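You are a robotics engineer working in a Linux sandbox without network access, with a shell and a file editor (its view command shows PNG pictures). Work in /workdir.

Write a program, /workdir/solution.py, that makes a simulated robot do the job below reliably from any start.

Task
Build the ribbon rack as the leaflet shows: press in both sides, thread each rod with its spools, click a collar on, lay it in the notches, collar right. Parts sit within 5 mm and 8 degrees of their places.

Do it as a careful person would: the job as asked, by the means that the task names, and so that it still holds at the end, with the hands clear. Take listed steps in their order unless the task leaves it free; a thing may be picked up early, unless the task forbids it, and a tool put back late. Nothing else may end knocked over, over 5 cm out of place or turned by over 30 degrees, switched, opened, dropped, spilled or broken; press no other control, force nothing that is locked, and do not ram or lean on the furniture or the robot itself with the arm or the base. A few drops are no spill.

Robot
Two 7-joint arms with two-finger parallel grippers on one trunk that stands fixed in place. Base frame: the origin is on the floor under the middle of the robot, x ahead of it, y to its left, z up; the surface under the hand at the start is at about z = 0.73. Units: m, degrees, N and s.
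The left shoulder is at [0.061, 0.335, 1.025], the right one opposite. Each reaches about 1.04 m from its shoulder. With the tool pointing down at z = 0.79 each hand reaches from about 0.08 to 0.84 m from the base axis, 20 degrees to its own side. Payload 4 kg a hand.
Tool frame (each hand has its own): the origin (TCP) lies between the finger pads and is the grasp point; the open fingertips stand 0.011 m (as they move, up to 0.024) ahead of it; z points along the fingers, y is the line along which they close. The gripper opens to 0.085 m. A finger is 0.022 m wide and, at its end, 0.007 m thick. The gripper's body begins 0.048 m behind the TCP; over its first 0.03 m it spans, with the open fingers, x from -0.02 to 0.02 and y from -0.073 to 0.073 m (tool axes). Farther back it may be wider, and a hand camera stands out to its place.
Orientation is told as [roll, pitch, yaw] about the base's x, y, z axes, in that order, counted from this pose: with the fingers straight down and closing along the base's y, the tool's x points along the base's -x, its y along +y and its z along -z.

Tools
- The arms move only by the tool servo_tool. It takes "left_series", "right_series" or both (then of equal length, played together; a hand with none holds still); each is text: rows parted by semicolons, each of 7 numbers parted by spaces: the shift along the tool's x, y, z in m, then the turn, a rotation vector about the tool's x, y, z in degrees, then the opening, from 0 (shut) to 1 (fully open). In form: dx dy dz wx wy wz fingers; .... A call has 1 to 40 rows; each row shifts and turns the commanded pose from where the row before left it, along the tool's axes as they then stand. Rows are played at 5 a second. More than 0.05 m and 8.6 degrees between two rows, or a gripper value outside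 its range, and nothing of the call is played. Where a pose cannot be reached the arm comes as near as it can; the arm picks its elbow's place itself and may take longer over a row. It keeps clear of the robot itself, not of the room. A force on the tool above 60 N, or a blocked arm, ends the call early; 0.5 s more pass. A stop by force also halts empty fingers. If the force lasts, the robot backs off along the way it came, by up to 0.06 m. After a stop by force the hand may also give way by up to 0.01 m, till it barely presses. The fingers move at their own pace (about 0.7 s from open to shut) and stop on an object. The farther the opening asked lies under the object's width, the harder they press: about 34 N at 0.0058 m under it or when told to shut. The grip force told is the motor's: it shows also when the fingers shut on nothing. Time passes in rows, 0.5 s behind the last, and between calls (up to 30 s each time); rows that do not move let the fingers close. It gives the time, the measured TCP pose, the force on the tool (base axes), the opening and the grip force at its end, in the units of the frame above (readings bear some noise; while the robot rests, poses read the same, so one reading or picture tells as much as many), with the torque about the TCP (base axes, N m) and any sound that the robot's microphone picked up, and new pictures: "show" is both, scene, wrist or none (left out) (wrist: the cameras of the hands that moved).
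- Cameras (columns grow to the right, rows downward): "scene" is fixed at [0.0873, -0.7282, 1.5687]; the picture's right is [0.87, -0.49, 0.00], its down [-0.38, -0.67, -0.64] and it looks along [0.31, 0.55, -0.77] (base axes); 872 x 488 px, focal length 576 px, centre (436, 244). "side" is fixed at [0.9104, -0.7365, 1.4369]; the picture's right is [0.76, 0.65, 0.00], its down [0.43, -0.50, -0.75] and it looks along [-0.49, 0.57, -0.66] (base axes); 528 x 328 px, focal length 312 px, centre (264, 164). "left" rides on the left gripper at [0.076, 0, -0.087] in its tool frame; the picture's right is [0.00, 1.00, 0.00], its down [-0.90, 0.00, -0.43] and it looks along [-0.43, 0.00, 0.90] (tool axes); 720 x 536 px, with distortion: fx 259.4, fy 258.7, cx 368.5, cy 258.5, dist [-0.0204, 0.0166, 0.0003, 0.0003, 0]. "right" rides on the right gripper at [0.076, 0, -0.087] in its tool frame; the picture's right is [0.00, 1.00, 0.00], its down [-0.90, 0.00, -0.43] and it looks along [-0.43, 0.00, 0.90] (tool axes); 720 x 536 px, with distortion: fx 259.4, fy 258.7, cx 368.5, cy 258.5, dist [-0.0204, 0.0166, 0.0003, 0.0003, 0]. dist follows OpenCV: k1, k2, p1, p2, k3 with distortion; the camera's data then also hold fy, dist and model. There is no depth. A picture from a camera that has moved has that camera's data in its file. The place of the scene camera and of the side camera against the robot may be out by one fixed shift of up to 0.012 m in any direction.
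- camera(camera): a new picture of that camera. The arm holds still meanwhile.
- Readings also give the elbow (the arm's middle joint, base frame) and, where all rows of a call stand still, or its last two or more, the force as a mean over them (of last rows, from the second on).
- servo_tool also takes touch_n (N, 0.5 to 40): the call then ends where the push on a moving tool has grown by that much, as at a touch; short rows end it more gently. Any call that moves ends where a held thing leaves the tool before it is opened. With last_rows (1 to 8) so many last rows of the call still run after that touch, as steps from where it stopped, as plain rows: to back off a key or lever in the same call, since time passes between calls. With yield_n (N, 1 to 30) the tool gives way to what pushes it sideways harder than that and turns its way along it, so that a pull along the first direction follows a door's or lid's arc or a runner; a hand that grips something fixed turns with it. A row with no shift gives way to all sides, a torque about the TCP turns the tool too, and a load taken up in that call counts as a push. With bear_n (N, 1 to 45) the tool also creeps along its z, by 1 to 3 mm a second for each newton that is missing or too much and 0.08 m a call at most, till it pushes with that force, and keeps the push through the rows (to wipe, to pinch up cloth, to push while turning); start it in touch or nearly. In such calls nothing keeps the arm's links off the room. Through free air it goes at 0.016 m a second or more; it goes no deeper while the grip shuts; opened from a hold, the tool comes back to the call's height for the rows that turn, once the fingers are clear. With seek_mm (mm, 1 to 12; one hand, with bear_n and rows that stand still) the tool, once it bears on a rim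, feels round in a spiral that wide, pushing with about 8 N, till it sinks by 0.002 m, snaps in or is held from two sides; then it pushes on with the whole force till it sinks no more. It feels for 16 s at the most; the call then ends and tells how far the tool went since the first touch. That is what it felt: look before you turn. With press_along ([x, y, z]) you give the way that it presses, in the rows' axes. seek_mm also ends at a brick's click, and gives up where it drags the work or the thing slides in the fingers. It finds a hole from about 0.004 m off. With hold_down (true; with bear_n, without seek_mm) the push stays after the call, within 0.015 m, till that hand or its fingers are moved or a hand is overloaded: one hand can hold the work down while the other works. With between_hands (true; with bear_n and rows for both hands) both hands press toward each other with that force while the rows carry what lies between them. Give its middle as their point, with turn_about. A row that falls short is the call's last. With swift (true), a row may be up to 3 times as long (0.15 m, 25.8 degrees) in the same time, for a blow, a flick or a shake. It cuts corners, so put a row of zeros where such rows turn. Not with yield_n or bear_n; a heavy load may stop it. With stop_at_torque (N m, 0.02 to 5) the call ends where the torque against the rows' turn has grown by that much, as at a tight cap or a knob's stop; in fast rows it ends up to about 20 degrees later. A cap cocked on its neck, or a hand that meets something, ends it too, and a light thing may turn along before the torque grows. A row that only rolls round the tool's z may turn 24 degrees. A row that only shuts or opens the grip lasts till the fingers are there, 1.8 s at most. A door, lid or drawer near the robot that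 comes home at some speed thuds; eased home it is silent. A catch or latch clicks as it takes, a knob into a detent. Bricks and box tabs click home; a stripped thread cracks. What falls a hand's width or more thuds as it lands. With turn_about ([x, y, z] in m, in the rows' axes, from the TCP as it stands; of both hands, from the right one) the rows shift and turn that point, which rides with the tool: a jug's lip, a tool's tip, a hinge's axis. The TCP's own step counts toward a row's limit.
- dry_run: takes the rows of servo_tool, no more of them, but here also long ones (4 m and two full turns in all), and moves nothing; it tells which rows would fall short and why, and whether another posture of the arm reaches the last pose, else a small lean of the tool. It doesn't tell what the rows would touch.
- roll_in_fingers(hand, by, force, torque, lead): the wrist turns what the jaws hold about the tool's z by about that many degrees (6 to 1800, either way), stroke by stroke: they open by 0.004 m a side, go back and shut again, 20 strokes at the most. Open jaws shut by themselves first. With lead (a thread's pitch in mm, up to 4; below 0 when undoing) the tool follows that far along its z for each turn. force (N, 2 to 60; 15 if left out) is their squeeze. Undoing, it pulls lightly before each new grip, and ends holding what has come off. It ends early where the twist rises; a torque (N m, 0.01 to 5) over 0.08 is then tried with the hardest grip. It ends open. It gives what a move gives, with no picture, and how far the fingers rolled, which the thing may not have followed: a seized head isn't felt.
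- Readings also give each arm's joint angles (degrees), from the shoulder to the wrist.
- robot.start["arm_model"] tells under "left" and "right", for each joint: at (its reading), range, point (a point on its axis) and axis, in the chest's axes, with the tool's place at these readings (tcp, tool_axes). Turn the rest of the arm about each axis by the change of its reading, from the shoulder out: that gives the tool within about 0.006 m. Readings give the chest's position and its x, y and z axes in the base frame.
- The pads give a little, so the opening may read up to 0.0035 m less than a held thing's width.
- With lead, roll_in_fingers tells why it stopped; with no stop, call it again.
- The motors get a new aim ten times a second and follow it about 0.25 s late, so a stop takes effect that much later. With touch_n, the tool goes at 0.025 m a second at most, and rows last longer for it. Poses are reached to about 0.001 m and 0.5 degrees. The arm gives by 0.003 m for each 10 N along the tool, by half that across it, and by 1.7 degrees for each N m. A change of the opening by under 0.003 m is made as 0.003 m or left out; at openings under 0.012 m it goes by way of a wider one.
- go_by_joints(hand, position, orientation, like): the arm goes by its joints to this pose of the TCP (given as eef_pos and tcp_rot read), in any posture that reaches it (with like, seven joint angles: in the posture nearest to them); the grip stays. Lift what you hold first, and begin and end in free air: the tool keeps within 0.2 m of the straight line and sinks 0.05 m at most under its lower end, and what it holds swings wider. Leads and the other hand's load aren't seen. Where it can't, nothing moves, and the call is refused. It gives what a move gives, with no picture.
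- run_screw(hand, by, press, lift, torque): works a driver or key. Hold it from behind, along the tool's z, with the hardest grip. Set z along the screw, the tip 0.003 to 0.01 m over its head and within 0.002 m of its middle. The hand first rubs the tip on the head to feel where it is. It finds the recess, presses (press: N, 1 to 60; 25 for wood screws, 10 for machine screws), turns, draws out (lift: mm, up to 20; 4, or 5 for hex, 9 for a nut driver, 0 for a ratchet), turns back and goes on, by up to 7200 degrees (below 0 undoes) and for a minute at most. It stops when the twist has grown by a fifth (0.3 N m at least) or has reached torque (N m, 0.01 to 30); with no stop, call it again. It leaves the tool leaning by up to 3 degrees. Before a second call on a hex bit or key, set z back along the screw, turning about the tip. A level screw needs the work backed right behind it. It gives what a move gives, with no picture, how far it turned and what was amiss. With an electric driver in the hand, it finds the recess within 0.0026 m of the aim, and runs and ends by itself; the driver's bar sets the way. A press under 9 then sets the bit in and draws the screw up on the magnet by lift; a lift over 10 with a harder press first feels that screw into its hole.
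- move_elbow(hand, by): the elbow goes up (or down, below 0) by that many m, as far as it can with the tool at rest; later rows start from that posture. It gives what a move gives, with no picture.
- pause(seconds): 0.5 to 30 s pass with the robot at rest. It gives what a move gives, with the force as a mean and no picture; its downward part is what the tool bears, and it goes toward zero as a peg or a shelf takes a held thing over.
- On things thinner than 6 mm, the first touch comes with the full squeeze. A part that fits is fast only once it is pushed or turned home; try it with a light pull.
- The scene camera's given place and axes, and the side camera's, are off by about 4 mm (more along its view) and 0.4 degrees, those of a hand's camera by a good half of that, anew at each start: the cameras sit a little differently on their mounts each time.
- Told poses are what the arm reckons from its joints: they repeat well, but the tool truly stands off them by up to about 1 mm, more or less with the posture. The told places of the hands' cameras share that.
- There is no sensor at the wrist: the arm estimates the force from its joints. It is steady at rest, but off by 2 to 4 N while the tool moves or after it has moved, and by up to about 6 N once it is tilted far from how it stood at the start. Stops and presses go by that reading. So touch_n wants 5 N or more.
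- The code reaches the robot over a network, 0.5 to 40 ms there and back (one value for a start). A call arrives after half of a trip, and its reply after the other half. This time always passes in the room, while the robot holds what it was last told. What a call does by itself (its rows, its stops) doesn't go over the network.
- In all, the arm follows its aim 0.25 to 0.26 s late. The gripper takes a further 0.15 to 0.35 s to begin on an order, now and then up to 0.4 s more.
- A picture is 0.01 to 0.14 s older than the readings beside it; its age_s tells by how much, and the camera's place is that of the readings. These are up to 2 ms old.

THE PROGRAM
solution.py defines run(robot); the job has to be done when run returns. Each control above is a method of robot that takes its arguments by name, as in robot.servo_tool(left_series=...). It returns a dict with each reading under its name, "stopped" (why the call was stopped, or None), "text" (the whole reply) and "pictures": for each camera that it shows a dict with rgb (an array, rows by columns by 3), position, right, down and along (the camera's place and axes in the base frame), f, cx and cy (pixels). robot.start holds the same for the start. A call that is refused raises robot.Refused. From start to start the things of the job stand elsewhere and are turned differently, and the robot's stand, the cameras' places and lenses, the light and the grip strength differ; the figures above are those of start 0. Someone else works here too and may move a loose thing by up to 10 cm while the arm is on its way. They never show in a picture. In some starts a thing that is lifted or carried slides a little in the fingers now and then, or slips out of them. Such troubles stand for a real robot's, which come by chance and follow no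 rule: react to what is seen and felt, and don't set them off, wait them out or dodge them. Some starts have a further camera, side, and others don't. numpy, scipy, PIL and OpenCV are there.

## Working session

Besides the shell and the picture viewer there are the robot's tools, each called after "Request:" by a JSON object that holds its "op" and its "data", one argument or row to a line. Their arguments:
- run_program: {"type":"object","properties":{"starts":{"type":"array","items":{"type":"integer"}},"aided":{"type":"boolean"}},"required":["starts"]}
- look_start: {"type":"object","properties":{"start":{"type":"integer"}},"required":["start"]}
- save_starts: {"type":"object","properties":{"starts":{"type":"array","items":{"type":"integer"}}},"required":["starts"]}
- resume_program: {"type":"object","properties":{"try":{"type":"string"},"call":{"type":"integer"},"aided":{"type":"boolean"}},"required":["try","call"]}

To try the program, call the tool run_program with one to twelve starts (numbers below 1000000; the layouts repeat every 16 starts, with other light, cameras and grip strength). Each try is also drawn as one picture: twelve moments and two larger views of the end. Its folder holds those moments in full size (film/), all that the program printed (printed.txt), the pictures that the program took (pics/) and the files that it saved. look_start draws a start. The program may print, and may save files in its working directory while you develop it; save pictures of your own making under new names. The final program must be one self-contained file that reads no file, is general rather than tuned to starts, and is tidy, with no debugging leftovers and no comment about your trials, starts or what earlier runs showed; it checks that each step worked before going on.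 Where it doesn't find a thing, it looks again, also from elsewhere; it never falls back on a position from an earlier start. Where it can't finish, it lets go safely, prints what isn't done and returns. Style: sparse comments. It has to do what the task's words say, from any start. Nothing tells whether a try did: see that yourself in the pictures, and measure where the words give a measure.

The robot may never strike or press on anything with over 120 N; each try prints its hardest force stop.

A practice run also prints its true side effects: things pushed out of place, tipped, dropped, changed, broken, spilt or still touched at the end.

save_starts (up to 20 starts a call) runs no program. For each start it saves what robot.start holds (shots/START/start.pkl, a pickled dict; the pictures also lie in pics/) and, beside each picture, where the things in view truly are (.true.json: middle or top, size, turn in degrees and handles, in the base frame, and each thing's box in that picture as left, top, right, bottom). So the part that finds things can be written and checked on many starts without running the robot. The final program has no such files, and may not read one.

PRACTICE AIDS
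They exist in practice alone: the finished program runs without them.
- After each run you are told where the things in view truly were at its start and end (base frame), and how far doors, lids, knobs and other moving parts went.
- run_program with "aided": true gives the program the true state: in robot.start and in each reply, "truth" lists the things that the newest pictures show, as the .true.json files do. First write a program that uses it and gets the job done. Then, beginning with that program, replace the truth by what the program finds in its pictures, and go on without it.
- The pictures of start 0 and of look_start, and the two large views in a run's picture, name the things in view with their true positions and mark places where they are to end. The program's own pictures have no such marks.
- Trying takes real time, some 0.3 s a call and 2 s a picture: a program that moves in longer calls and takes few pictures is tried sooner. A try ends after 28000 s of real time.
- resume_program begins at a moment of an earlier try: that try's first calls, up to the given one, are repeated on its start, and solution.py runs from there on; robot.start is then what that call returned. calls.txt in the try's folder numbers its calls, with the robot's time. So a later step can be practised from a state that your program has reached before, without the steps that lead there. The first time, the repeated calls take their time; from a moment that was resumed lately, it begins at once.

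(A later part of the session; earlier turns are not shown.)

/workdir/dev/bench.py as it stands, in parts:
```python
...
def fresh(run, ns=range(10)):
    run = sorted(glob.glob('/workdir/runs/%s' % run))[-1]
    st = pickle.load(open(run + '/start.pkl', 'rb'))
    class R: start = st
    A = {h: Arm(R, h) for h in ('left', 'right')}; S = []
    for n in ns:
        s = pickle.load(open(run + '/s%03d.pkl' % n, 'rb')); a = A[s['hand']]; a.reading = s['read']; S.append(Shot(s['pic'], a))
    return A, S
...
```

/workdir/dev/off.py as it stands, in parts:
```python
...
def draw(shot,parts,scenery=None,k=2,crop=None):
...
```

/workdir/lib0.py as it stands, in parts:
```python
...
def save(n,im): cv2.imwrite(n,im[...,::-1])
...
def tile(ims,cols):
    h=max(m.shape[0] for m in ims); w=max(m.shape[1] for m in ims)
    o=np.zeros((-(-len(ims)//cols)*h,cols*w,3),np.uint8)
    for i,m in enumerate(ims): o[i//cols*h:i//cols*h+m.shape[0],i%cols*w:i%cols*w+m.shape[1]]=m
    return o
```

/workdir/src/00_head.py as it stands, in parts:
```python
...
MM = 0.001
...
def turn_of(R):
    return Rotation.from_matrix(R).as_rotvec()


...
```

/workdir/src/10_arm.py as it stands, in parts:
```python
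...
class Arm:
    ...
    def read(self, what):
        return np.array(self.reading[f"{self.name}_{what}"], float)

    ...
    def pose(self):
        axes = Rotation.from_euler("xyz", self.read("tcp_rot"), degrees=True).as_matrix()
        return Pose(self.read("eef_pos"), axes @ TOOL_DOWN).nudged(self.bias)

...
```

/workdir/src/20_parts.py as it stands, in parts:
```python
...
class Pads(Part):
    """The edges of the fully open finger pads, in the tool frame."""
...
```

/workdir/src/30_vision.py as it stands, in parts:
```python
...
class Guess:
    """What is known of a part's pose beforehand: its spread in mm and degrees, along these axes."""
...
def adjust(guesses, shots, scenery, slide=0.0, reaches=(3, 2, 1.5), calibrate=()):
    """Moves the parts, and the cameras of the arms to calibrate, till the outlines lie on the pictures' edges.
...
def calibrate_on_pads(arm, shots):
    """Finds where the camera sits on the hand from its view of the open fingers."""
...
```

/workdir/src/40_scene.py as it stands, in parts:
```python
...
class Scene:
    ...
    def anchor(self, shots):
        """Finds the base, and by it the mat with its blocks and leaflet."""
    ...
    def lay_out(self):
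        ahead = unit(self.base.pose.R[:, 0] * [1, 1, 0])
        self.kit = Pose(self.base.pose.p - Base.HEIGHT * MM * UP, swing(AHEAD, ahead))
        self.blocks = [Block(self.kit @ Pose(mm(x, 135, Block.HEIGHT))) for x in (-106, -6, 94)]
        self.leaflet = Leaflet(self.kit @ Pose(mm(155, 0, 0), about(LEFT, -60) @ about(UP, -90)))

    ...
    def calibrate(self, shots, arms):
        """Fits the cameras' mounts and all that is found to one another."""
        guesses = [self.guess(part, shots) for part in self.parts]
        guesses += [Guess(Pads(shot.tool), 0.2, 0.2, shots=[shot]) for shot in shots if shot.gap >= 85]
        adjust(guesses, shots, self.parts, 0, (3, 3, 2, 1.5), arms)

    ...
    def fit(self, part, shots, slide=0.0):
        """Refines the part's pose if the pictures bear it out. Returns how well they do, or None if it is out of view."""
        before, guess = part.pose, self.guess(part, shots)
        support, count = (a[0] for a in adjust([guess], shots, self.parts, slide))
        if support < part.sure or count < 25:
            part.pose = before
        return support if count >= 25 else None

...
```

```bash
cd /workdir && cat src/60_job.py
```

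```text
# ---------------------------------------------------------------- looking, taking and placing

# Where the cameras go and what they look at, in mm from the foot of the base.
LEAFLET_VIEW = (-20, -90, 330), (160, -110, 30)
VIEWS = {"right": [((70, -260, 330), (-10, -300, 0)), ((-150, -230, 330), (-20, -220, 0)),
                   ((-190, 60, 300), (0, 130, 20)), ((30, -20, 320), (0, 160, 20))],
         "left": [((-170, 220, 310), (0, 200, 20)), ((-40, 390, 320), (0, 330, 0)), ((10, 340, 310), (0, 120, 20)),
                  ((130, 170, 350), (20, 160, 20))]}


class Hands:
    def __init__(self, robot):
        self.robot, self.scene = robot, Scene()
        self.arms = {name: Arm(robot, name) for name in ("left", "right")}
        self.active = self.aimed = None
        self.random = np.random.default_rng(0)

    @property
    def holder(self):
        return next((arm for arm in self.arms.values() if arm.held), None)

    def obstacles(self, *but):
        if not self.scene.kit:
            return [box((200, 1200), (-1000, 1000), (700, 900))]
        return self.scene.obstacles(*but) + [TABLE.at(self.scene.kit)]

    def check(self, arm, stopped=None):
        """Raises if the load is gone or the move was stopped."""
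        if arm.held and arm.gap < arm.width - 6 * MM:
            part, arm.held = arm.held, None
            part.pose = None
            raise Trouble(f"the {part} slipped out of the fingers")
        if arm.held:
            arm.held.pose = arm.pose @ arm.hold
        if stopped:
            raise Trouble(f"the {arm.name} arm was stopped")

    def park(self, arm):
        aside = np.copysign(0.3, arm.shoulder[1])
        self.go(arm, Pose(arm.shoulder + [0.4, aside, -0.02], leaning(180, 5)), arm.opening)

    def travel(self, arm, goal, opening=None):
        for other in self.arms.values():
            if other is not arm and self.active is not arm:
                self.park(other)
        self.active = arm
        self.go(arm, goal, opening or arm.opening)

    def go(self, arm, goal, opening):
        beads, obstacles = arm.beads() if arm.held else arm.beads(opening), self.obstacles(arm.held)
        for bulge in (0, 0.6, 1.1):
            path = route(arm, goal, bulge, beads, obstacles)
            if opening != arm.opening and path[0].p[2] > arm.pose.p[2] + 5 * MM:
                self.check(arm, arm.move(path[0]))
            arm.opening = opening
            if arm.reaches(path):
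                self.check(arm, arm.move(*path))
                break
        else:
            height = max(pose.p[2] for pose in path) + 0.07
            self.check(arm, arm.shift((height - arm.pose.p[2]) * UP, speed=0.2))
            self.check(arm, arm.swing_to(goal.shifted((height - goal.p[2]) * UP)))
            self.check(arm, arm.move(goal))
        if norm(arm.pose.p - goal.p) > 0.01:
            raise Trouble(f"the {arm.name} arm fell short")

    def shoot(self, arm):
        shot = Shot(self.robot.camera(camera=arm.name)["pictures"][arm.name], arm)
        arm.bias += arm.pose.twist_to(shot.tool)
        return shot

    def view(self, arm, eye, target, stray=0.0):
        eye = eye + stray * self.random.uniform(-1, 1, 3) * [1, 1, 0.4]
        self.travel(arm, viewpoint(arm, eye, target, self.obstacles(arm.held)), None if arm.held else FULL_GAP)
        return self.shoot(arm)

    def tour(self, stray):
        arms = sorted(self.arms.values(), key=lambda arm: arm is not self.active)
        return [self.view(arm, *self.scene.kit @ mm(*view), stray) for arm in arms for view in VIEWS[arm.name]]

    def confirm(self, arm, part, slide):
        """Measures the part from where the hand is. Raises if it is in view but not there."""
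        support = self.scene.fit(part, [self.shoot(arm)], slide)
        if support is not None and support < part.sure:
            raise Trouble(f"the {part} is not where it should be")

    def plan(self, part, goals):
        plans = [plan_grasp(self.scene, arm, part, goals) for arm in self.arms.values()]
        return cheapest(plan._replace(cost=plan.cost + 0.15 * (plan.arm is not self.active)) for plan in plans)

    def take(self, plan):
        """Picks the part up and lifts it clear. Returns the arm that holds it."""
        _, arm, part, tool, width, opening, _ = plan
        if not arm:
            raise Trouble("there is no room to take the next part")
        self.aimed, grasp = tool, part.pose.local(tool.p)
        self.travel(arm, tool.shifted(0.06 * way_in(tool)), max(opening, 0.05))
        self.confirm(arm, part, 6 * MM)
        tool = Pose([*(part.pose @ grasp)[:2], tool.p[2]], tool.R)
        arm.opening = opening
        self.check(arm, arm.move(*(tool.shifted(back * way_in(tool)) for back in (0.06, 0.03)), speed=0.05))
        if arm.move(tool, speed=0.025, touch_n=9) and norm(arm.pose.p - tool.p) < 3 * MM:
            arm.shift(2.5 * MM * UP)
        if norm(arm.pose.p - tool.p) < 5 * MM:
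            arm.set_fingers(width - 8 * MM if isinstance(part, Spool) else 0)
        if not width - 4 * MM < arm.gap < width + 2.5 * MM:
            arm.set_fingers(opening)
            arm.shift(0.06 * way_in(tool))
            raise Trouble(f"the {part} was missed")
        arm.held, arm.width, arm.origin = part, width, part.pose
        arm.hold = arm.pose.inv @ part.pose
        if isinstance(part, Ring) and arm.hold.axis[2] > 0:
            arm.hold = arm.hold @ spun(AHEAD, 180)
        arm.hold = centred(part, arm.hold)
        self.check(arm, arm.move(*way_out(arm, self.scene.obstacles(part), 0.05), speed=0.06))
        return arm

    def fetch(self, parts, goals):
        """Returns the arm that holds one of these parts, taking the handiest if none does."""
        if self.holder and self.holder.held not in parts:
            self.put_away(self.holder)
            raise Trouble("the hand was not free")
        return self.holder or self.take(cheapest(self.plan(part, goals) for part in parts))

    def measure(self, arm, target):
        """Finds afresh how the load sits in the fingers, and where its target stands."""
        shot, part, fits = self.shoot(arm), arm.held, []
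        slips = mm(0, -11, 11, -22, 22, -33, 33) if isinstance(part, Rod) else [0]
        for pitch, slip, slide in [(0, 0, 3), *itertools.product((0, -15, 15, -35, 35), slips, [16])]:
            part.pose = shot.tool @ PADS @ spun(LEFT, pitch) @ PADS.inv @ arm.hold.advanced(slip)
            guess = Guess(part, (4, 0.5, 4), (0.3, 4, 0.3), shot.tool.R, (shot.tool @ PADS).p)
            support = adjust([guess], [shot], self.scene.parts, slide * MM, (5, 3, 2, 1.5))[0][0]
            doubt = 0.004 * slide + 0.001 * abs(pitch) + abs(slip) + 0.05 * self.scene.miscoloured(part, [shot])
            fits.append((support - doubt, part.pose))
        support, part.pose = max(fits, key=lambda fit: fit[0])
        if support > 0.3:
            arm.hold = shot.tool.inv @ part.pose
        self.check(arm)
        if support <= 0.3:
            raise Trouble(f"the {part} cannot be made out in the fingers")
        support = self.scene.fit(target, [shot], 3 * MM) if target else None
        if support is not None and support < 0.35 and not isinstance(target, Block):
            raise Trouble(f"the {target} is not where it should be")

    def aim(self, arm, goal):
        """The nearest tool pose that has the load at the goal."""
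        now = arm.pose @ arm.hold
        return Pose(goal.p, goal.R if isinstance(arm.held, Side) else swing(now.axis, goal.axis) @ now.R) @ arm.hold.inv

    def bring(self, arm, goals, hover, target=None):
        """Brings the load to `hover` from one of its goals and lines it up. Returns the tool pose for letting go."""
        part = arm.held
        for _ in range(4):
            _, tool, chosen = plan_release(self.scene, arm, part, arm.pose, arm.hold, arm.width, goals())
            if not tool:
                raise Trouble(f"there is no way to put the {part} in its place")
            self.aimed, over = tool, tool.shifted(hover(tool))
            if norm(arm.pose.twist_to(over) * [1, 1, 1, 0.1, 0.1, 0.1]) > 0.03:
                self.travel(arm, over)
            else:
                self.check(arm, arm.move(over, speed=0.1))
            self.measure(arm, target)
            better = self.aim(arm, goals()[chosen][1])
            if norm(tool.twist_to(better) * [1, 1, 1, 0.1, 0.1, 0.1]) < 5 * MM:
                return better
        raise Trouble(f"the {part} could not be lined up")

    def lower(self, arm, tool, entry, slack):
        """Sinks the load to the tool pose, slowly where it enters, and feels round if it lands over `slack` too high."""
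        for miss in np.vstack([np.zeros(3), circle(1.3 * MM, 0, 6)[0], circle(2.6 * MM, 0, 10)[0]]):
            over = lambda height: tool.shifted(miss + height * UP)
            height = arm.pose.p[2] - tool.p[2]
            start = min(height, entry + 5 * MM)
            self.check(arm, arm.move(over(height), over(start), speed=0.06))
            if not arm.move(over(max(start - 11 * MM, 0)), speed=0.012, touch_n=6):
                arm.shift((tool.p[2] - arm.pose.p[2]) * UP, speed=0.025, touch_n=8)
            self.check(arm)
            if arm.pose.p[2] - tool.p[2] < slack:
                return
            self.check(arm, arm.shift(7 * MM * UP))
        raise Trouble(f"the {arm.held} does not go in")

    def press(self, arm, travel):
        """Pushes straight down till something snaps home or bears the full push, then takes the push off."""
        rest, floor = arm.force, arm.pose.p[2] - travel
        arm.heard, home = "", False
        for _ in range(45):
            push = arm.force - rest
            home = "snap" in arm.heard or push[2] > 51
            if home or arm.pose.p[2] < floor:
                break
            if arm.shift(-2.5 * MM * UP):
                break
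        for _ in range(6):
            push = arm.force - rest
            if push[2] < 4:
                break
            arm.shift(0.45 * MM * push[2] * UP)
        return home or "snap" in arm.heard

    def let_go(self, arm, pose, rise=0.05):
        part, arm.held = arm.held, None
        arm.set_fingers(arm.width + 2 * PLAY)
        part.pose = pose
        self.check(arm, arm.shift(rise * way_in(arm.pose)))

    def put(self, arm, goals, entry=0.0, target=None):
        """Sets the load down at one of the goals, `entry` deep into a hole there."""
        part = arm.held
        tool = self.bring(arm, goals, lambda tool: (entry + 0.018) * UP, target)
        self.lower(arm, tool, entry, entry - 6 * MM if entry else 8 * MM)
        self.let_go(arm, min((goal for _, goal in goals()), key=lambda goal: norm(goal.p - part.pose.p)))
        self.confirm(arm, part, 4 * MM)

    def put_away(self, arm):
        """Frees the hand: sets its load back where it came from, or else on the mat."""
        part = arm.held
        socket = isinstance(part, Side) or isinstance(part, Rod) and self.scene.block_of(Rod(arm.origin))
        with contextlib.suppress(Trouble):
            spots = [(0, arm.origin)] if socket else free_spots(self.scene, part, 4)
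            self.put(arm, lambda: spots, 18 * MM if socket else 0.0)
        if arm.held:
            with contextlib.suppress(Trouble):
                spot = free_spots(self.scene, part, 1)[0][1]
                self.travel(arm, arm.pose.shifted(Pose(spot @ part.pose.local(part.centre)).p - part.centre + 0.1 * UP))
            arm.shift((self.scene.kit.p[2] + 0.02 - arm.pose.p[2]) * UP, speed=0.025, touch_n=6)
            self.let_go(arm, None)


# ---------------------------------------------------------------- the job

class Builder(Hands):
    def __init__(self, robot):
        super().__init__(robot)
        self.doubtful, self.checked, self.setbacks = False, False, 0

    @property
    def stray(self):
        """How far to move off the usual viewpoints."""
        return 0.025 * min(self.setbacks, 3)

    def survey(self):
        self.scene = scene = Scene()
        right, arms = self.arms["right"], list(self.arms.values())
        first = self.view(right, vec(0.55, -0.08, 1.16), vec(0.58, -0.08, 0.75), self.stray)
        calibrate_on_pads(right, [first])
        scene.anchor([first])
        leaflet = self.view(right, *scene.kit @ mm(*LEAFLET_VIEW), self.stray)
        shots = [first, leaflet] + self.tour(self.stray)
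        for arm in arms:
            calibrate_on_pads(arm, [shot for shot in shots if shot.arm is arm])
        scene.fit(scene.base, shots, 5 * MM)
        scene.calibrate(shots, arms)
        scene.lay_out()
        scene.read_leaflet(leaflet)
        scene.search(shots)
        scene.calibrate(shots, arms)

    def look_again(self):
        shots = self.tour(self.stray)
        self.scene.review(shots)
        self.scene.search(shots)
        if self.scene.missing:
            raise Trouble("not found: " + ", ".join(map(str, self.scene.missing)))

    def stand_rod(self, rods):
        """Stands one of these rods in a block, or first lays it where it can be taken for that."""
        scene, options = self.scene, []
        for rod in rods:
            for block in scene.blocks:
                column = np.vstack([solid.beads() for solid in Rod(block.seat.shifted(0.02 * UP)).solids])
                if clearance([HERE], column, scene.solids(rod, block))[0] > 2 * MM:
                    options.append((self.plan(rod, [(norm(block.pose.p - rod.pose.p), block.seat)]), block))
            if min([plan.cost for plan, _ in options if plan.part is rod], default=np.inf) > 2.8:
                spots = [(cost + 0.7, pose) for cost, pose in free_spots(scene, rod, 4)]
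                options.append((self.plan(rod, spots), spots))
        plan, place = min(options, key=lambda option: option[0].cost - (option[0].arm and 25 * option[0].part.centre[2] or 0))
        arm = self.take(plan)
        if isinstance(place, Block):
            self.put(arm, lambda: [(0, place.seat)], 18 * MM, place)
        else:
            self.put(arm, lambda: place)

    def press_side(self, place):
        base = self.scene.base
        goals = lambda: [(0, base.seat(place))]
        arm = self.fetch(self.scene.sides, goals())
        tool = self.bring(arm, goals, lambda tool: 0.024 * UP - 0.35 * Base.SEATS[place].p * LEFT, base)
        self.lower(arm, tool, 10 * MM, 5 * MM)
        if not self.press(arm, 0.034):
            raise Trouble("the side does not snap in")
        self.scene.sides.remove(arm.held)
        base.filled.append(place)
        self.let_go(arm, None)
        self.confirm(arm, base, 3 * MM)

    def thread(self, rod):
        scene, index = self.scene, len(rod.rings)
        rod.pose = scene.block_of(rod).seat
        rings = [ring for ring in scene.rings if ring.colour == scene.rows[rod.row][index]]
        is_spool = isinstance(rings[0], Spool)
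        lifts = mm(4, 12, 22, 35) if is_spool else mm(3, 12)
        goals = lambda: [(40 * lift, rod.ring_pose(index, rings[0]).advanced(lift)) for lift in lifts]
        arm = self.fetch(rings, goals())
        ring = arm.held
        entry = lambda tool: rod.tip[2] + ring.HEIGHT / 2 * MM - (tool @ arm.hold).p[2]
        aside = lambda tool: -(ring.RADIUS + 30) * MM * unit(tool.R[:, 0] * [1, 1, 0])
        tool = self.bring(arm, goals, lambda tool: (entry(tool) + 0.012) * UP + aside(tool), rod)
        self.lower(arm, tool, entry(tool), 8 * MM if is_spool else entry(tool) - 5 * MM)
        scene.rings.remove(ring)
        rod.rings.append(ring)
        self.let_go(arm, None, rod.tip[2] + 0.035 - arm.pose.p[2])
        self.confirm(arm, rod, 3 * MM)

    def click_collar(self, rod):
        """Presses the collar home with a fingertip on each side of the rod."""
        gap, options = 15 * MM, []
        top = rod.pose @ mm(0, 0, rod.level(len(rod.rings)))
        for arm, tilt in itertools.product(self.arms.values(), (0, 10, 20, 30)):
            lowest = Pose(vec(5 * MM * (tilt > 0), 0, -fingertip(gap)))
            tools = [Pose(top, leaning(azimuth, tilt)) @ lowest for azimuth in range(0, 360, 10)]
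            costs = rate(self.scene, arm, tools, [gap], self.scene.obstacles(rod), 0.04)
            costs += tilt / 50 + 0.5 * (arm is not self.active) + arm.effort(arm.pose, tools)
            options.append((costs.min(), arm, tools[costs.argmin()]))
        cost, arm, tool = min(options, key=lambda option: option[0])
        if cost == np.inf:
            raise Trouble("the collar is out of reach")
        self.aimed = tool
        self.travel(arm, tool.shifted(0.035 * UP), gap)
        arm.move(tool.shifted(6 * MM * UP), speed=0.025, touch_n=8)
        pressed = self.press(arm, arm.pose.p[2] - tool.p[2] + 5 * MM)
        rod.fastened = pressed and arm.pose.p[2] - tool.p[2] < 5 * MM
        self.check(arm, arm.shift(0.04 * UP))
        if not rod.fastened:
            raise Trouble("the collar does not click on")

    def lay(self, rod):
        base = self.scene.base
        goals = lambda: [(0, base.notches(rod.row))]
        self.put(self.fetch([rod], goals()), goals, 17 * MM, base)

    def inspect(self):
        """Looks the finished rack over."""
        scene, rack = self.scene, self.scene.base.pose
        shots = [self.view(self.active, rack @ mm(*eye), rack @ mm(0, 0, 50), self.stray)
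                 for eye in ((-130, -90, 270), (-130, 90, 270), (20, 0, 310))]
        scene.review(shots)
        if scene.missing or not all(scene.is_laid(rod) and scene.shows_colours(rod, shots) for rod in scene.rods):
            raise Trouble("the rack does not look as it should")
        self.checked = True

    def left_to_do(self):
        scene = self.scene
        tasks = [f"press in the {place} side" for place in Base.SEATS if place not in scene.base.filled]
        for row, name in enumerate(("back", "middle", "front")):
            rod = next((rod for rod in scene.rods if rod.row == row), Rod())
            tasks += [f"thread the {name} rod"] * (len(rod.rings) < 4) + [f"click its collar on"] * (not rod.fastened)
            tasks += [f"lay the {name} rod in its notches"] * (not scene.is_laid(rod))
        return tasks or ["look the rack over"]

    def step(self):
        """Does the next thing that the state of the kit asks for."""
        scene = self.scene
        if not scene.rows:
            return self.survey()
        if not self.holder and (self.doubtful or scene.missing):
            self.doubtful = False
            return self.look_again()
        loose = [rod for rod in scene.rods if not rod.fastened and not scene.block_of(rod)]
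        if loose:
            return self.put_away(self.holder) if self.holder else self.stand_rod(loose)
        for place in Base.SEATS:
            if place not in scene.base.filled:
                return self.press_side(place)
        for row in range(3):
            rod = min(scene.rods, key=lambda rod: (rod.row != row, rod.row is not None, rod.pose.p[0]))
            rod.row = row
            if len(rod.rings) < len(scene.rows[row]):
                return self.thread(rod)
            if not rod.fastened:
                return self.click_collar(rod)
            if not scene.is_laid(rod) or self.holder and self.holder.held is rod:
                return self.lay(rod)
        return self.inspect()

    def work(self):
        """Returns why the job was given up, or None once it is done."""
        fewest, failed_holding = np.inf, False
        for _ in range(150):
            try:
                if failed_holding and self.holder and self.setbacks > 1:
                    self.put_away(self.holder)
                self.step()
                failed_holding = False
            except (Trouble, self.robot.Refused) as trouble:
                self.doubtful, self.setbacks, failed_holding = True, self.setbacks + 1, bool(self.holder)
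                if self.aimed:
                    self.active.shunned.append(self.aimed)
                    self.aimed = None
                if self.setbacks > 9:
                    return trouble
            if self.checked:
                return None
            remaining = len(self.left_to_do()) + len(self.scene.rings) - sum(map(bool, map(self.scene.block_of, self.scene.rods))) / 4
            if self.scene.rows and remaining < fewest:
                fewest, self.setbacks = remaining, 0
        return "there is no headway"

    def withdraw(self):
        for arm in self.arms.values():
            with contextlib.suppress(Trouble, self.robot.Refused):
                if arm.held:
                    self.put_away(arm)
            with contextlib.suppress(Trouble, self.robot.Refused):
                self.park(arm)


def run(robot):
    builder = Builder(robot)
    reason = builder.work()
    builder.withdraw()
    if reason:
        print(f"Given up, since {reason}. Still to do: {', '.join(builder.left_to_do())}.")
```

```bash
cd /workdir && cat dev/debug.py dev/off.py dev/bench.py dev/resume.py dev/sum.sh mk.sh /tmp/sub.py; ls runs; cat /tmp/g.py /tmp/j.py
```

```text
# ---- development logging
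import pickle, time, traceback, copy
np.set_printoptions(precision=1, suppress=True, linewidth=200)
_LOG = open("log.txt", "w")
_B = [None]
_N = [0]
def _now():
    return max(a.reading["time_s"] for a in _B[0].arms.values()) if _B[0] else 0
def LOG(*a):
    print("%6.1f" % _now(), *a, file=_LOG, flush=True)
def _kit(p):
    return (_B[0].scene.kit.local(p) * 1e3) if _B[0].scene.kit else p * 1e3
def _att(t):
    back = -t.axis
    return "az%d tilt%d cam%+.1f" % (np.degrees(np.arctan2(back[1], back[0])) % 360, angle(back, UP), t.R[2, 0])
def _wrap(cls, name):
    def deco(f):
        old = getattr(cls, name)
        setattr(cls, name, lambda self, *a, **k: f(old, self, *a, **k))
    return deco
@_wrap(Hands, "__init__")
def _(old, self, robot):
    old(self, robot); _B[0] = self
    pickle.dump({k: (v if k != "pictures" else {n: {a: b for a, b in p.items() if a != "rgb"} for n, p in v.items()}) for k, v in robot.start.items()}, open("start.pkl", "wb"))
@_wrap(Hands, "shoot")
def _(old, self, arm):
    p = self.robot.camera(camera=arm.name)["pictures"][arm.name]
    s = Shot(p, arm); s.n = _N[0]; _N[0] += 1; arm.bias += arm.pose.twist_to(s.tool)
    pickle.dump(dict(hand=arm.name, pic=p, read={k: v for k, v in arm.reading.items() if k not in ("pictures", "truth")},
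                     state=pickle.dumps(_plain((self.scene, arm.held, arm.hold, arm.mount, arm.width)))), open("s%03d.pkl" % s.n, "wb"))
    LOG("  shot", s.n, arm.name, "bias", arm.bias[:3] * 1e3, "j", arm.joints.round())
    return s
def _plain(x, memo=None):
    memo = {} if memo is None else memo
    if isinstance(x, (list, tuple)): return [_plain(v, memo) for v in x]
    if isinstance(x, dict): return {k: _plain(v, memo) for k, v in x.items()}
    if isinstance(x, (Part, Pose, Scene)):
        if id(x) not in memo:
            memo[id(x)] = d = {"__class__": type(x).__name__}
            d.update({k: _plain(v, memo) for k, v in vars(x).items()})
        return memo[id(x)]
    return x
@_wrap(Arm, "note")
def _(old, self, r):
    out = old(self, r)
    h = [t for t in r["text"].splitlines() if t.startswith("heard")]
    if out or h or _VERBOSE[0]: LOG("    ", self.name, _kit(self.pose.p), "F", self.force, "gap %.1f" % (self.gap * 1e3), out or "", *h)
    return out
_VERBOSE = [0]
_REV = [0]
@_wrap(Scene, "review")
def _(old, self, shots):
    k = len(_ADJ); known = [p for p in self.movable if p.pose]; old(self, shots); LOG("  review", *_ADJ[k:], "lost", *[p for p in known if not p.pose])
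@_wrap(Arm, "swing_to")
def _(old, self, t):
    LOG("  SWING", self.name, self.joints.round(), self.postures([t])[0].round()); r = old(self, t)
    if r: LOG("  swing:", r[:400])
    return r
@_wrap(Arm, "reaches")
def _(old, self, path):
    robot = self.robot
    class P:
        def dry_run(_, **k):
            r = robot.dry_run(**k)
            if "would fall short" in r["text"]: LOG("  dry:", r["text"][:600].replace("\n", " | "), "of", len(list(k.values())[0].split(";")))
            return r
    self.robot = P()
    try: return old(self, path)
    finally: self.robot = robot
@_wrap(Scene, "fit")
def _(old, self, part, shots, *a, **k):
    p0 = part.centre; r = old(self, part, shots, *a, **k)
    if len(shots) < 2 or _REV[0]: LOG("  fit", part, _ADJ[-1], "moved", (part.centre - p0) * 1e3, "tilt %.1f" % angle(part.pose.axis, UP))
    return r
@_wrap(Hands, "measure")
def _(old, self, arm, target):
    h0 = arm.hold
    try: return old(self, arm, target)
    finally:
        if arm.held:
            c = h0.local(PADS.p); d = h0.twist_to(arm.hold)
            LOG("  measure", _att(arm.pose), "hold", (arm.hold @ c - PADS.p) * 1e3, np.degrees(d[3:]), "gap %.1f" % (arm.gap * 1e3), "supports", *_ADJ[-7:])
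_ADJ = []
_adjust = adjust
def adjust(*a, **k):
    r = _adjust(*a, **k); _ADJ.append("%d/%d" % (r[0][0] * 100, r[1][0])); return r
@_wrap(Hands, "take")
def _(old, self, p):
    if p.arm: LOG("  TAKE", p.part, _kit(p.part.centre), "%.2f" % p.cost, p.arm.name, _att(p.tool), "in part", p.part.pose.local(p.tool.p) * 1e3, "open %d" % (p.opening * 1e3))
    return old(self, p)
@_wrap(Scene, "search")
def _(old, self, shots):
    before = self.missing; old(self, shots)
    if len(before) < 10: LOG("  search", *["%s %s" % (p, p.pose and (_kit(p.centre), p.pose.axis.round(2))) for p in before])
    else: LOG("  search missing", *self.missing, "| rods", *[(_kit(p.pose.p), _kit(p.tip)) for p in self.rods if p.pose])
for _name in ("lower", "press"):
    @_wrap(Hands, _name)
    def _(old, self, arm, *a, _name=_name, **k):
        _VERBOSE[0] = 1
        try: r = old(self, arm, *a, **k)
        finally: _VERBOSE[0] = 0
        LOG("  " + _name, r); return r
for _name in [n for n, f in vars(Builder).items() if callable(f) and n not in ("__init__", "step", "left_to_do", "work")] + ["put_away"]:
    @_wrap(Builder, _name)
    def _(old, self, *a, _name=_name, **k):
        LOG(_name.upper(), *[x if not isinstance(x, list) else len(x) for x in a])
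        try: return old(self, *a, **k)
        except (Trouble, self.robot.Refused) as e: LOG("TROUBLE", _name, e); _TR.append("%d:%s" % (_now(), e)); raise
_TR = []
_run = run
def run(robot):
    try: _run(robot)
    except Exception: LOG(traceback.format_exc()); print(traceback.format_exc()[-400:])
    print("OK" if _B[0].checked else "FAIL", _TR)
    LOG("END", [str(p) for p in _B[0].scene.missing], "cpu %.0f" % time.process_time())
import sys,glob,time,pickle; sys.path.insert(0,'/workdir')
from lib0 import tile,save
for _f in sorted(glob.glob('/workdir/src/*.py')): exec(compile(open(_f).read(),_f,'exec'))
np.set_printoptions(precision=2,suppress=True,linewidth=170)
SURV=sorted(glob.glob('/workdir/runs/00[89]_start*/survey.pkl'),key=lambda f:int(f.split('start')[1].split('/')[0])%16)
def survey(i):
    D=pickle.load(open(SURV[i],'rb'))
    class R: start=dict(D['start'],pictures={})
    from lib0 import load
    n=int(SURV[i].split('start')[1].split('/')[0]); R.start['pictures']=load(n)['pictures']
    A={h:Arm(R,h) for h in('left','right')}; S=[]
    for s in D['shots']:
        A[s['hand']].reading=s['read']; S.append(Shot(s['pic'],A[s['hand']]))
    b=np.array([t for t in D['truth'] if 'side' in t['name']][0]['centre'])+[-.004,.125,0]; b[2]=.757
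    return A,S,D['truth'],b
def draw(shot,parts,scenery=None,k=2,crop=None):
    im=cv2.resize(np.clip(shot.image,0,255).astype(np.uint8),None,fx=k,fy=k,interpolation=cv2.INTER_CUBIC)
    for p in parts:
        P,uv,n=shot.trace(p,[s for q in (scenery or parts) if q is not p for s in q.solids])
        for u in uv: cv2.circle(im,tuple(np.round((u+.5)*k-.5).astype(int)),0 if k<2 else 1,(0,255,255),-1)
    if crop is not None:
        c,r=crop; u=((shot.project(np.array(c))+.5)*k).astype(int); im=cv2.copyMakeBorder(im,2000,2000,2000,2000,0); u=np.clip(u,-1000,2500)+2000
        im=im[u[1]-r:u[1]+r,u[0]-r:u[0]+r]
    return im
def _rebuild(x, memo):
    if isinstance(x, list): return [_rebuild(v, memo) for v in x]
    if isinstance(x, dict) and "__class__" in x:
        if id(x) not in memo:
            memo[id(x)] = o = object.__new__(globals()[x["__class__"]])
            o.__dict__.update({k: _rebuild(v, memo) for k, v in x.items() if k != "__class__"})
        return memo[id(x)]
    if isinstance(x, dict): return {k: _rebuild(v, memo) for k, v in x.items()}
    return x
_ARMS = {}
def shot_of(run, n):
    """(shot, scene) as they were when picture n of that run was taken"""
    run = sorted(glob.glob('/workdir/runs/%s' % run))[-1]
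    if run not in _ARMS:
        st = pickle.load(open(run + '/start.pkl', 'rb'))
        class R: start = st
        _ARMS[run] = {h: Arm(R, h) for h in ('left', 'right')}
    s = pickle.load(open(run + '/s%03d.pkl' % n, 'rb')); a = _ARMS[run][s['hand']]; a.reading = s['read']
    W, a.held, a.hold, a.mount, a.width = _rebuild(pickle.loads(s['state']), {})
    shot = Shot(s['pic'], a); a.bias = np.zeros(6); a.bias = a.pose.twist_to(shot.tool)
    return shot, W
def show(run, ns, name='v/x.png', k=2, r=None, cols=2, raw=False, gain=1.0):
    ims = []
    for n in ns:
        s, W = shot_of(run, n); s.image = s.image * gain
        if s.arm.held: s.arm.held.pose = s.tool @ s.arm.hold
        crop = (s.tool.advanced(0.02).p, r) if r else None
        if raw: ims.append(draw(s, [], k=k, crop=crop))
        ims.append(draw(s, W.parts, k=k, crop=crop))
    save('/workdir/' + name, tile(ims, cols))
exec(open('/workdir/dev/off.py').read())
import os
def fresh(run, ns=range(10)):
    run = sorted(glob.glob('/workdir/runs/%s' % run))[-1]
    st = pickle.load(open(run + '/start.pkl', 'rb'))
    class R: start = st
    A = {h: Arm(R, h) for h in ('left', 'right')}; S = []
    for n in ns:
        s = pickle.load(open(run + '/s%03d.pkl' % n, 'rb')); a = A[s['hand']]; a.reading = s['read']; S.append(Shot(s['pic'], a))
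    return A, S
def front(name):
    """the survey up to the rod search"""
    if name.isdigit(): A, S, T, b = survey(int(name))
    else: A, S = fresh(name)
    arms = list(A.values()); f = '/tmp/F_%s.pkl' % name
    if os.path.exists(f):
        W, m = pickle.load(open(f, 'rb'))
        for a, x in zip(arms, m): a.mount = x
        return A, S, W
    W = Scene(); calibrate_on_pads(A['right'], S[:1]); W.anchor(S[:1])
    for a in arms: calibrate_on_pads(a, [s for s in S if s.arm is a])
    W.fit(W.base, S, 5 * MM); W.calibrate(S, arms); W.lay_out()
    W.rings += [Spool(c) for c in list(HUES) * 2]
    corners = W.kit @ grid(*np.transpose(MAT)).reshape(-1, 3)
    W.search_rests(Chart(S, corners.min(0), corners.max(0)), (Base, Side, Spool), 0)
    pickle.dump((W, [a.mount for a in arms]), open(f, 'wb'))
    return A, S, W
NAMES = [str(i) for i in range(16)] + ['012_start%d' % i for i in (0, 1, 4, 5, 7, 20)]
"""usage: resume.py RUN N  -> builds solution.py that goes on from picture N of that run"""
import sys, pickle, base64, subprocess, os
run, n = sys.argv[1], int(sys.argv[2]); d = '/workdir/runs/' + run
shots = [pickle.load(open(d + '/s%03d.pkl' % i, 'rb')) for i in range(n + 1)]
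last = {s['hand']: s['state'] for s in shots}
st = pickle.load(open(d + '/start.pkl', 'rb'))
blob = base64.b64encode(pickle.dumps((last, shots[-1]['hand'], st))).decode()
cams = [l for l in open(d + '/calls.txt') if 'camera' in l]
open('/workdir/dev/_res.py', 'w').write('''
import base64
def _rebuild(x, memo):
    if isinstance(x, list): return [_rebuild(v, memo) for v in x]
    if isinstance(x, dict) and "__class__" in x:
        if id(x) not in memo:
            memo[id(x)] = o = object.__new__(globals()[x["__class__"]])
            o.__dict__.update({k: _rebuild(v, memo) for k, v in x.items() if k != "__class__"})
        return memo[id(x)]
    if isinstance(x, dict): return {k: _rebuild(v, memo) for k, v in x.items()}
    return x
_init0 = Builder.__init__
def _init(self, robot):
    last, hand, st = pickle.loads(base64.b64decode("%s"))
    now = robot.start; robot.start = st; _init0(self, robot); robot.start = now
    r = robot.pause(seconds=0.5)
    for h, a in self.arms.items():
        W, held, hold, a.mount, width = _rebuild(pickle.loads(last[h]), {}); a.reading = r; a.opening = a.gap
        if h == hand:
            self.scene, self.active = W, a
            if held: a.held, a.hold, a.width, a.origin, a.opening = held, hold, width, held.pose, (width - 8 * MM if isinstance(held, Spool) else 0)
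Builder.__init__ = _init
''' % blob)
subprocess.run(['/workdir/mk.sh', 'dev/_res.py'] + sys.argv[3:]); print('call', cams[n - len(shots) + (len(shots))].split()[0])
#!/bin/sh
# short view of a run's log
grep -v "   shot \|    fit \|   fit \|  measure\|^ *[0-9.]*      \|lower None\|press True" /workdir/runs/$1/log.txt | cut -c1-${2:-190}
#!/bin/sh
cd /workdir; if [ "$1" = final ]; then cat src/*.py > solution.py; else cat src/*.py dev/debug.py $@ > solution.py; fi; python3 -m py_compile solution.py && wc -l solution.py
def sub(f, a, b):
    f='/workdir/src/'+[x for x in __import__('os').listdir('/workdir/src') if x.startswith(str(f)) and x.endswith('.py')][0]
    s=open(f).read(); assert s.count(a)==1, (f,s.count(a),a); open(f,'w').write(s.replace(a,b))
002_start4
003_start4
004_start4
005_start4
006_start4
008_start0
008_start1
008_start2
008_start3
008_start5
008_start6
008_start7
008_start8
009_start10
009_start12
009_start14
009_start15
009_start20
009_start27
009_start29
009_start9
010_start20
010_start4
011_start4
012_start0
012_start1
012_start20
012_start4
012_start5
012_start7
013_start4
014_start4
015_start34
015_start35
015_start38
015_start40
015_start41
015_start42
016_start43
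016_start44
016_start45
016_start46
016_start47
016_start54
exec(open('/workdir/dev/bench.py').read())
def att(t):
    back=-t.axis; return "%d/%d%s"%(np.degrees(np.arctan2(back[1],back[0]))%360,angle(back,UP),'+' if t.R[2,0]>0 else '-')
def desc(p):
    if not p.arm: return 'NONE'
    return '%s %.1f %s h%d d%d t%d'%(p.arm.name[0],p.cost,att(p.tool),p.part.pose.local(p.tool.p)[2]*1e3,1e3*norm(p.part.pose.local(p.tool.p)[:2]),angle(-p.tool.axis,p.part.pose.axis))
class Done(Exception): pass
class B(Builder):
    def __init__(s,A,W): s.arms,s.scene,s.active=A,W,A['left']
    def take(s,p):
        print('   take',(W.kit.local(p.part.centre)*1e3).round() if p.arm else '',desc(p),end=' ')
        if not p.arm: raise Done
        s.p=p; return p.arm
    def put(s,arm,goals,*a):
        s.p.part.pose=goals()[s.p.goal][1]; print('->',(W.kit.local(s.p.part.centre)*1e3).round(),'%.0fs'%(time.time()-t0),flush=True)
for name in sys.argv[1:]:
    f='/tmp/G_%s.pkl'%name; A,S,W=front(name)
    if os.path.exists(f): W=pickle.load(open(f,'rb'))
    else: W.search(S); pickle.dump(W,open(f,'wb'))
    print('==',name,'%.3f %.3f'%tuple(W.kit.p[:2])); b=B(A,W)
    try:
        for k in range(6):
            loose=[r for r in W.rods if not W.block_of(r)]; t0=time.time()
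            if loose: b.stand_rod(loose)
    except Done: print()
exec(open('/workdir/dev/bench.py').read())
_st=stretches
def stretches(c,n):
    global SEEDS; SEEDS=_st(c,n); return SEEDS
for name in sys.argv[1:] or NAMES:
    A,S,W=front(name); t=time.time()
    woods=[W.wood(s) for s in S]; n=len(W.wood_cloud(S,woods))
    W.search_rods(S)
    def rank(r):
        d=[norm(np.cross(np.array(e)-r.centre,r.pose.axis)).max()+.3*norm(np.mean(e,0)-r.centre) for e in SEEDS]; return '#%d:%.0f'%(np.argmin(d),min(d)*1e3)
    print(name,n,'%.1fs'%(time.time()-t),[str(p) for p in W.missing if not isinstance(p,Collar)],*['%s %s %d %s'%((W.kit.local(r.pose.p)*1e3).round(),(W.kit.local(r.tip)*1e3).round(),100*adjust([Guess(r,1e-3,1e-3)],S,W.parts,reaches=(1.5,))[0][0],rank(r)) for r in W.rods if r.pose and not W.block_of(r)],flush=True)
```

```bash
cd /workdir && export OMP_NUM_THREADS=1 OPENBLAS_NUM_THREADS=1 && ./mk.sh && cat > /tmp/c.py <<'E'
exec(open('/workdir/dev/bench.py').read())
def ms(a): return '%s %s %s'%(a.name,(a.mount.p*1e3).round(1),np.degrees(turn_of(a.mount.R)).round(2))
name=sys.argv[1]
A,S=fresh(name); arms=list(A.values())
print([s.arm.name[0] for s in S])
W = Scene(); calibrate_on_pads(A['right'], S[:1]); W.anchor(S[:1])
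for s in S:
    pads=Pads(s.tool); r=adjust([Guess(pads, 5, 0.001)], [s], [], 7 * MM, (6, 4, 3, 2)); print(s.arm.name, r, ((s.tool.p - pads.pose.p) @ s.pose.R*1e3).round(1))
for a in arms: calibrate_on_pads(a, [s for s in S if s.arm is a]); print(ms(a))
print(W.fit(W.base, S, 5 * MM)); W.calibrate(S, arms); W.lay_out()
for a in arms: print(ms(a))
for s in S: print(s.arm.name, adjust([Guess(W.base,1e-3,1e-3)],[s],W.parts,reaches=(1.5,)), adjust([Guess(Pads(s.tool),1e-3,1e-3)],[s],[],reaches=(1.5,)))
ims=[draw(s,[Pads(s.tool)],k=3,crop=(s.tool.p,330)) for s in (S[0],S[6],S[7],S[9])]
save('v/x.png',tile(ims,2))
E
python3 /tmp/c.py 016_start43; dev/sum.sh 016_start46 | head -60
```

```text
1907 solution.py
['r', 'r', 'r', 'r', 'r', 'r', 'l', 'l', 'l', 'l']
right (array([0.92]), array([148.])) [ 0.  0. -0.]
right (array([0.88]), array([148.])) [ 0.  -0.   0.1]
right (array([0.93]), array([148.])) [ 0. -0. -0.]
right (array([0.92]), array([148.])) [ 0. -0. -0.]
right (array([0.86]), array([148.])) [ 0.  0. -0.]
right (array([0.87]), array([148.])) [ 0.  -0.   0.1]
left (array([0.86]), array([148.])) [2.9 0.  3.6]
left (array([0.9]), array([148.])) [2.9 0.1 3.6]
left (array([0.91]), array([148.])) [2.9 0.  3.6]
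left (array([0.9]), array([148.])) [2.9 0.  3.5]
left [2.9 0.  3.6] [0. 0. 0.]
right [-0.1  0.7 -2. ] [0. 0. 0.]
0.6018338040202834
left [ 1.7 -0.2  3.5] [-0.19  0.43 -0.4 ]
right [-0.1  0.8 -2. ] [0.03 0.16 0.34]
right (array([0.98]), array([172.])) (array([0.94]), array([148.]))
right (array([0.99]), array([66.])) (array([0.91]), array([148.]))
right (array([0.99]), array([15.])) (array([0.95]), array([148.]))
right (array([0.91]), array([137.])) (array([0.95]), array([148.]))
right (array([0.89]), array([172.])) (array([0.9]), array([148.]))
right (array([0.96]), array([90.])) (array([0.9]), array([148.]))
left (array([0.89]), array([148.])) (array([0.88]), array([148.]))
left (array([0.67]), array([140.])) (array([0.91]), array([148.]))
left (array([0.62]), array([172.])) (array([0.93]), array([148.]))
left (array([0.01]), array([161.])) (array([0.89]), array([148.]))
   0.0 SURVEY
  75.0   search missing | rods (array([-73.4, 124.4,  14.7]), array([16. , 12.9, 39.4])) (array([ -6.2, 134.8,   3.6]), array([ -5.8, 136. , 148.6])) (array([ 71. , 102.4,  13.4]), array([-7
  75.0 STAND_ROD 2
  75.0   TAKE rod [-28.7  68.7  26.9] 1.75 right az308 tilt10 cam+0.2 in part [-10.2   9.7 107.1] open 27
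 179.6 STAND_ROD 1
 179.6   TAKE rod [  0.3 109.1  28. ] 1.24 right az274 tilt18 cam-0.1 in part [  7.6  -2.3 133.1] open 25
 187.1 TROUBLE stand_rod the rod is not where it should be
 187.1 LOOK_AGAIN
 246.9   review 90/893 65/489 67/544 73/658 71/685 34/743 81/471 89/417 84/417 87/621 76/406 83/448 90/564 85/223 82/591 77/316 85/489 76/247 71/289 76/349 78/306 lost rod
 246.9   search rod (array([ -5.9, 108.8,  14.3]), array([-1. ,  0.2, -0.1]))
 246.9 STAND_ROD 1
 246.9   TAKE rod [ -5.9 108.8  14.3] 1.65 left az222 tilt22 cam+0.2 in part [ 17.6  -9.  118.8] open 19
 268.8 TROUBLE stand_rod the rod was missed
 268.8 LOOK_AGAIN
 312.7   dry: right hand would fall short: row 10 (row 10: the arm would meet the robot's body; short by 0.007 m and 5.0 degrees; another posture of the arm reaches the last pose) of 10
 312.7   dry: right hand would fall short: row 8 (row 8: the arm would meet the robot's body; short by 0.019 m and 9.0 degrees; another posture of the arm reaches the last pose) of 10
 312.7   dry: right hand would fall short: row 3, 4, 5, 6, 7, 8, 9, 10, 11 (row 3: the arm would meet the robot's body; short by 0.03 m and 5.0 degrees; another posture of the arm reaches th
 314.4   SWING right [ 52.  36. 122. 107.  41. 100. 135.] [  64.   12.    0.   94.  -28.   67. -149.]
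 341.3   review 90/946 66/521 67/488 68/650 68/794 63/838 80/468 84/484 79/479 87/681 76/426 80/445 90/520 84/225 83/697 76/426 88/433 85/220 66/270 80/219 75/321 lost
 341.3   search
 341.3 STAND_ROD 1
 341.3   TAKE rod [ -4.8 111.5  12.9] 2.78 left az282 tilt12 cam+0.1 in part [ 16.8 -12.1 128.4] open 25
 385.8 TROUBLE stand_rod the rod is not where it should be
 385.8 LOOK_AGAIN
 434.9   review 94/1071 63/702 65/784 74/679 66/757 64/761 82/427 84/436 81/437 87/615 76/511 80/356 87/580 78/243 82/543 69/373 85/479 81/255 68/276 74/273 75/392 lost
 434.9   search
 434.9 STAND_ROD 1
 434.9   TAKE rod [112.3 354.9  12.5] 1.09 left az2 tilt27 cam+0.4 in part [-15.8  -2.4  69.8] open 27
 475.4 PRESS_SIDE left
 475.4   TAKE side [   4.1 -174.1   48.9] 1.30 right az351 tilt0 cam-0.0 in part [22. -0. 76.] open 18
 511.2 PRESS_SIDE right
 511.2   TAKE side [   4.  -124.3   48.7] 0.01 right az353 tilt0 cam-0.0 in part [22. -0. 76.] open 26
 541.5 THREAD rod
 541.5   TAKE green spool [-10.6 269.3  10.1] 0.48 right az299 tilt29 cam+0.5 in part [ 1.8 -3.  13.1] open 66
 573.5 THREAD rod
 573.5   TAKE pink spool [-105.5  354.4   10.1] 0.48 right az290 tilt37 cam+0.6 in part [ 1.5 -4.  12.5] open 66
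 601.7 THREAD rod
 601.7   TAKE gold spool [-13.4 378.3   9.6] 0.41 right az289 tilt37 cam+0.6 in part [ 1.5 -4.  12.5] open 66
 606.3 TROUBLE thread the gold spool is not where it should be
 606.3 LOOK_AGAIN
 659.7   review 70/1963 76/1001 76/1003 60/764 76/1003 67/646 69/675 82/432 86/407 85/391 5/458 89/534 80/357 81/596 81/575 85/502 80/454 72/300 79/389 76/418 lost gold spool
 659.7   search gold spool (array([ 73.3, 355. ,  10.1]), array([-0., -0.,  1.]))
 659.7 THREAD rod
 659.7   TAKE gold spool [ 73.3 355.   10.1] 0.48 left az80 tilt37 cam+0.6 in part [ 0.7  4.2 12.5] open 66
 690.4 THREAD rod
 690.4   TAKE blue spool [-105.2  269.4   10.6] 0.61 right az329 tilt37 cam+0.6 in part [ 3.2 -1.8 11.7] open 66
 723.3 THREAD rod
 723.3   TAKE collar [ -0.6 199.2   5.2] 0.49 right az134 tilt14 cam+0.3 in part [-3.   2.5 20.5] open 46
 752.5 CLICK_COLLAR rod
 752.5 Traceback (most recent call last):
  File "solution.py", line 1901, in run
    try: _run(robot)
  File "solution.py", line 1784, in run
    reason = builder.work()
  File "solution.py", line 1757, in work
    self.step()
    ~~~~~~~~~^^
  File "solution.py", line 1745, in step
    return self.click_collar(rod)
  File "solution.py", line 1808, in <lambda>
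```

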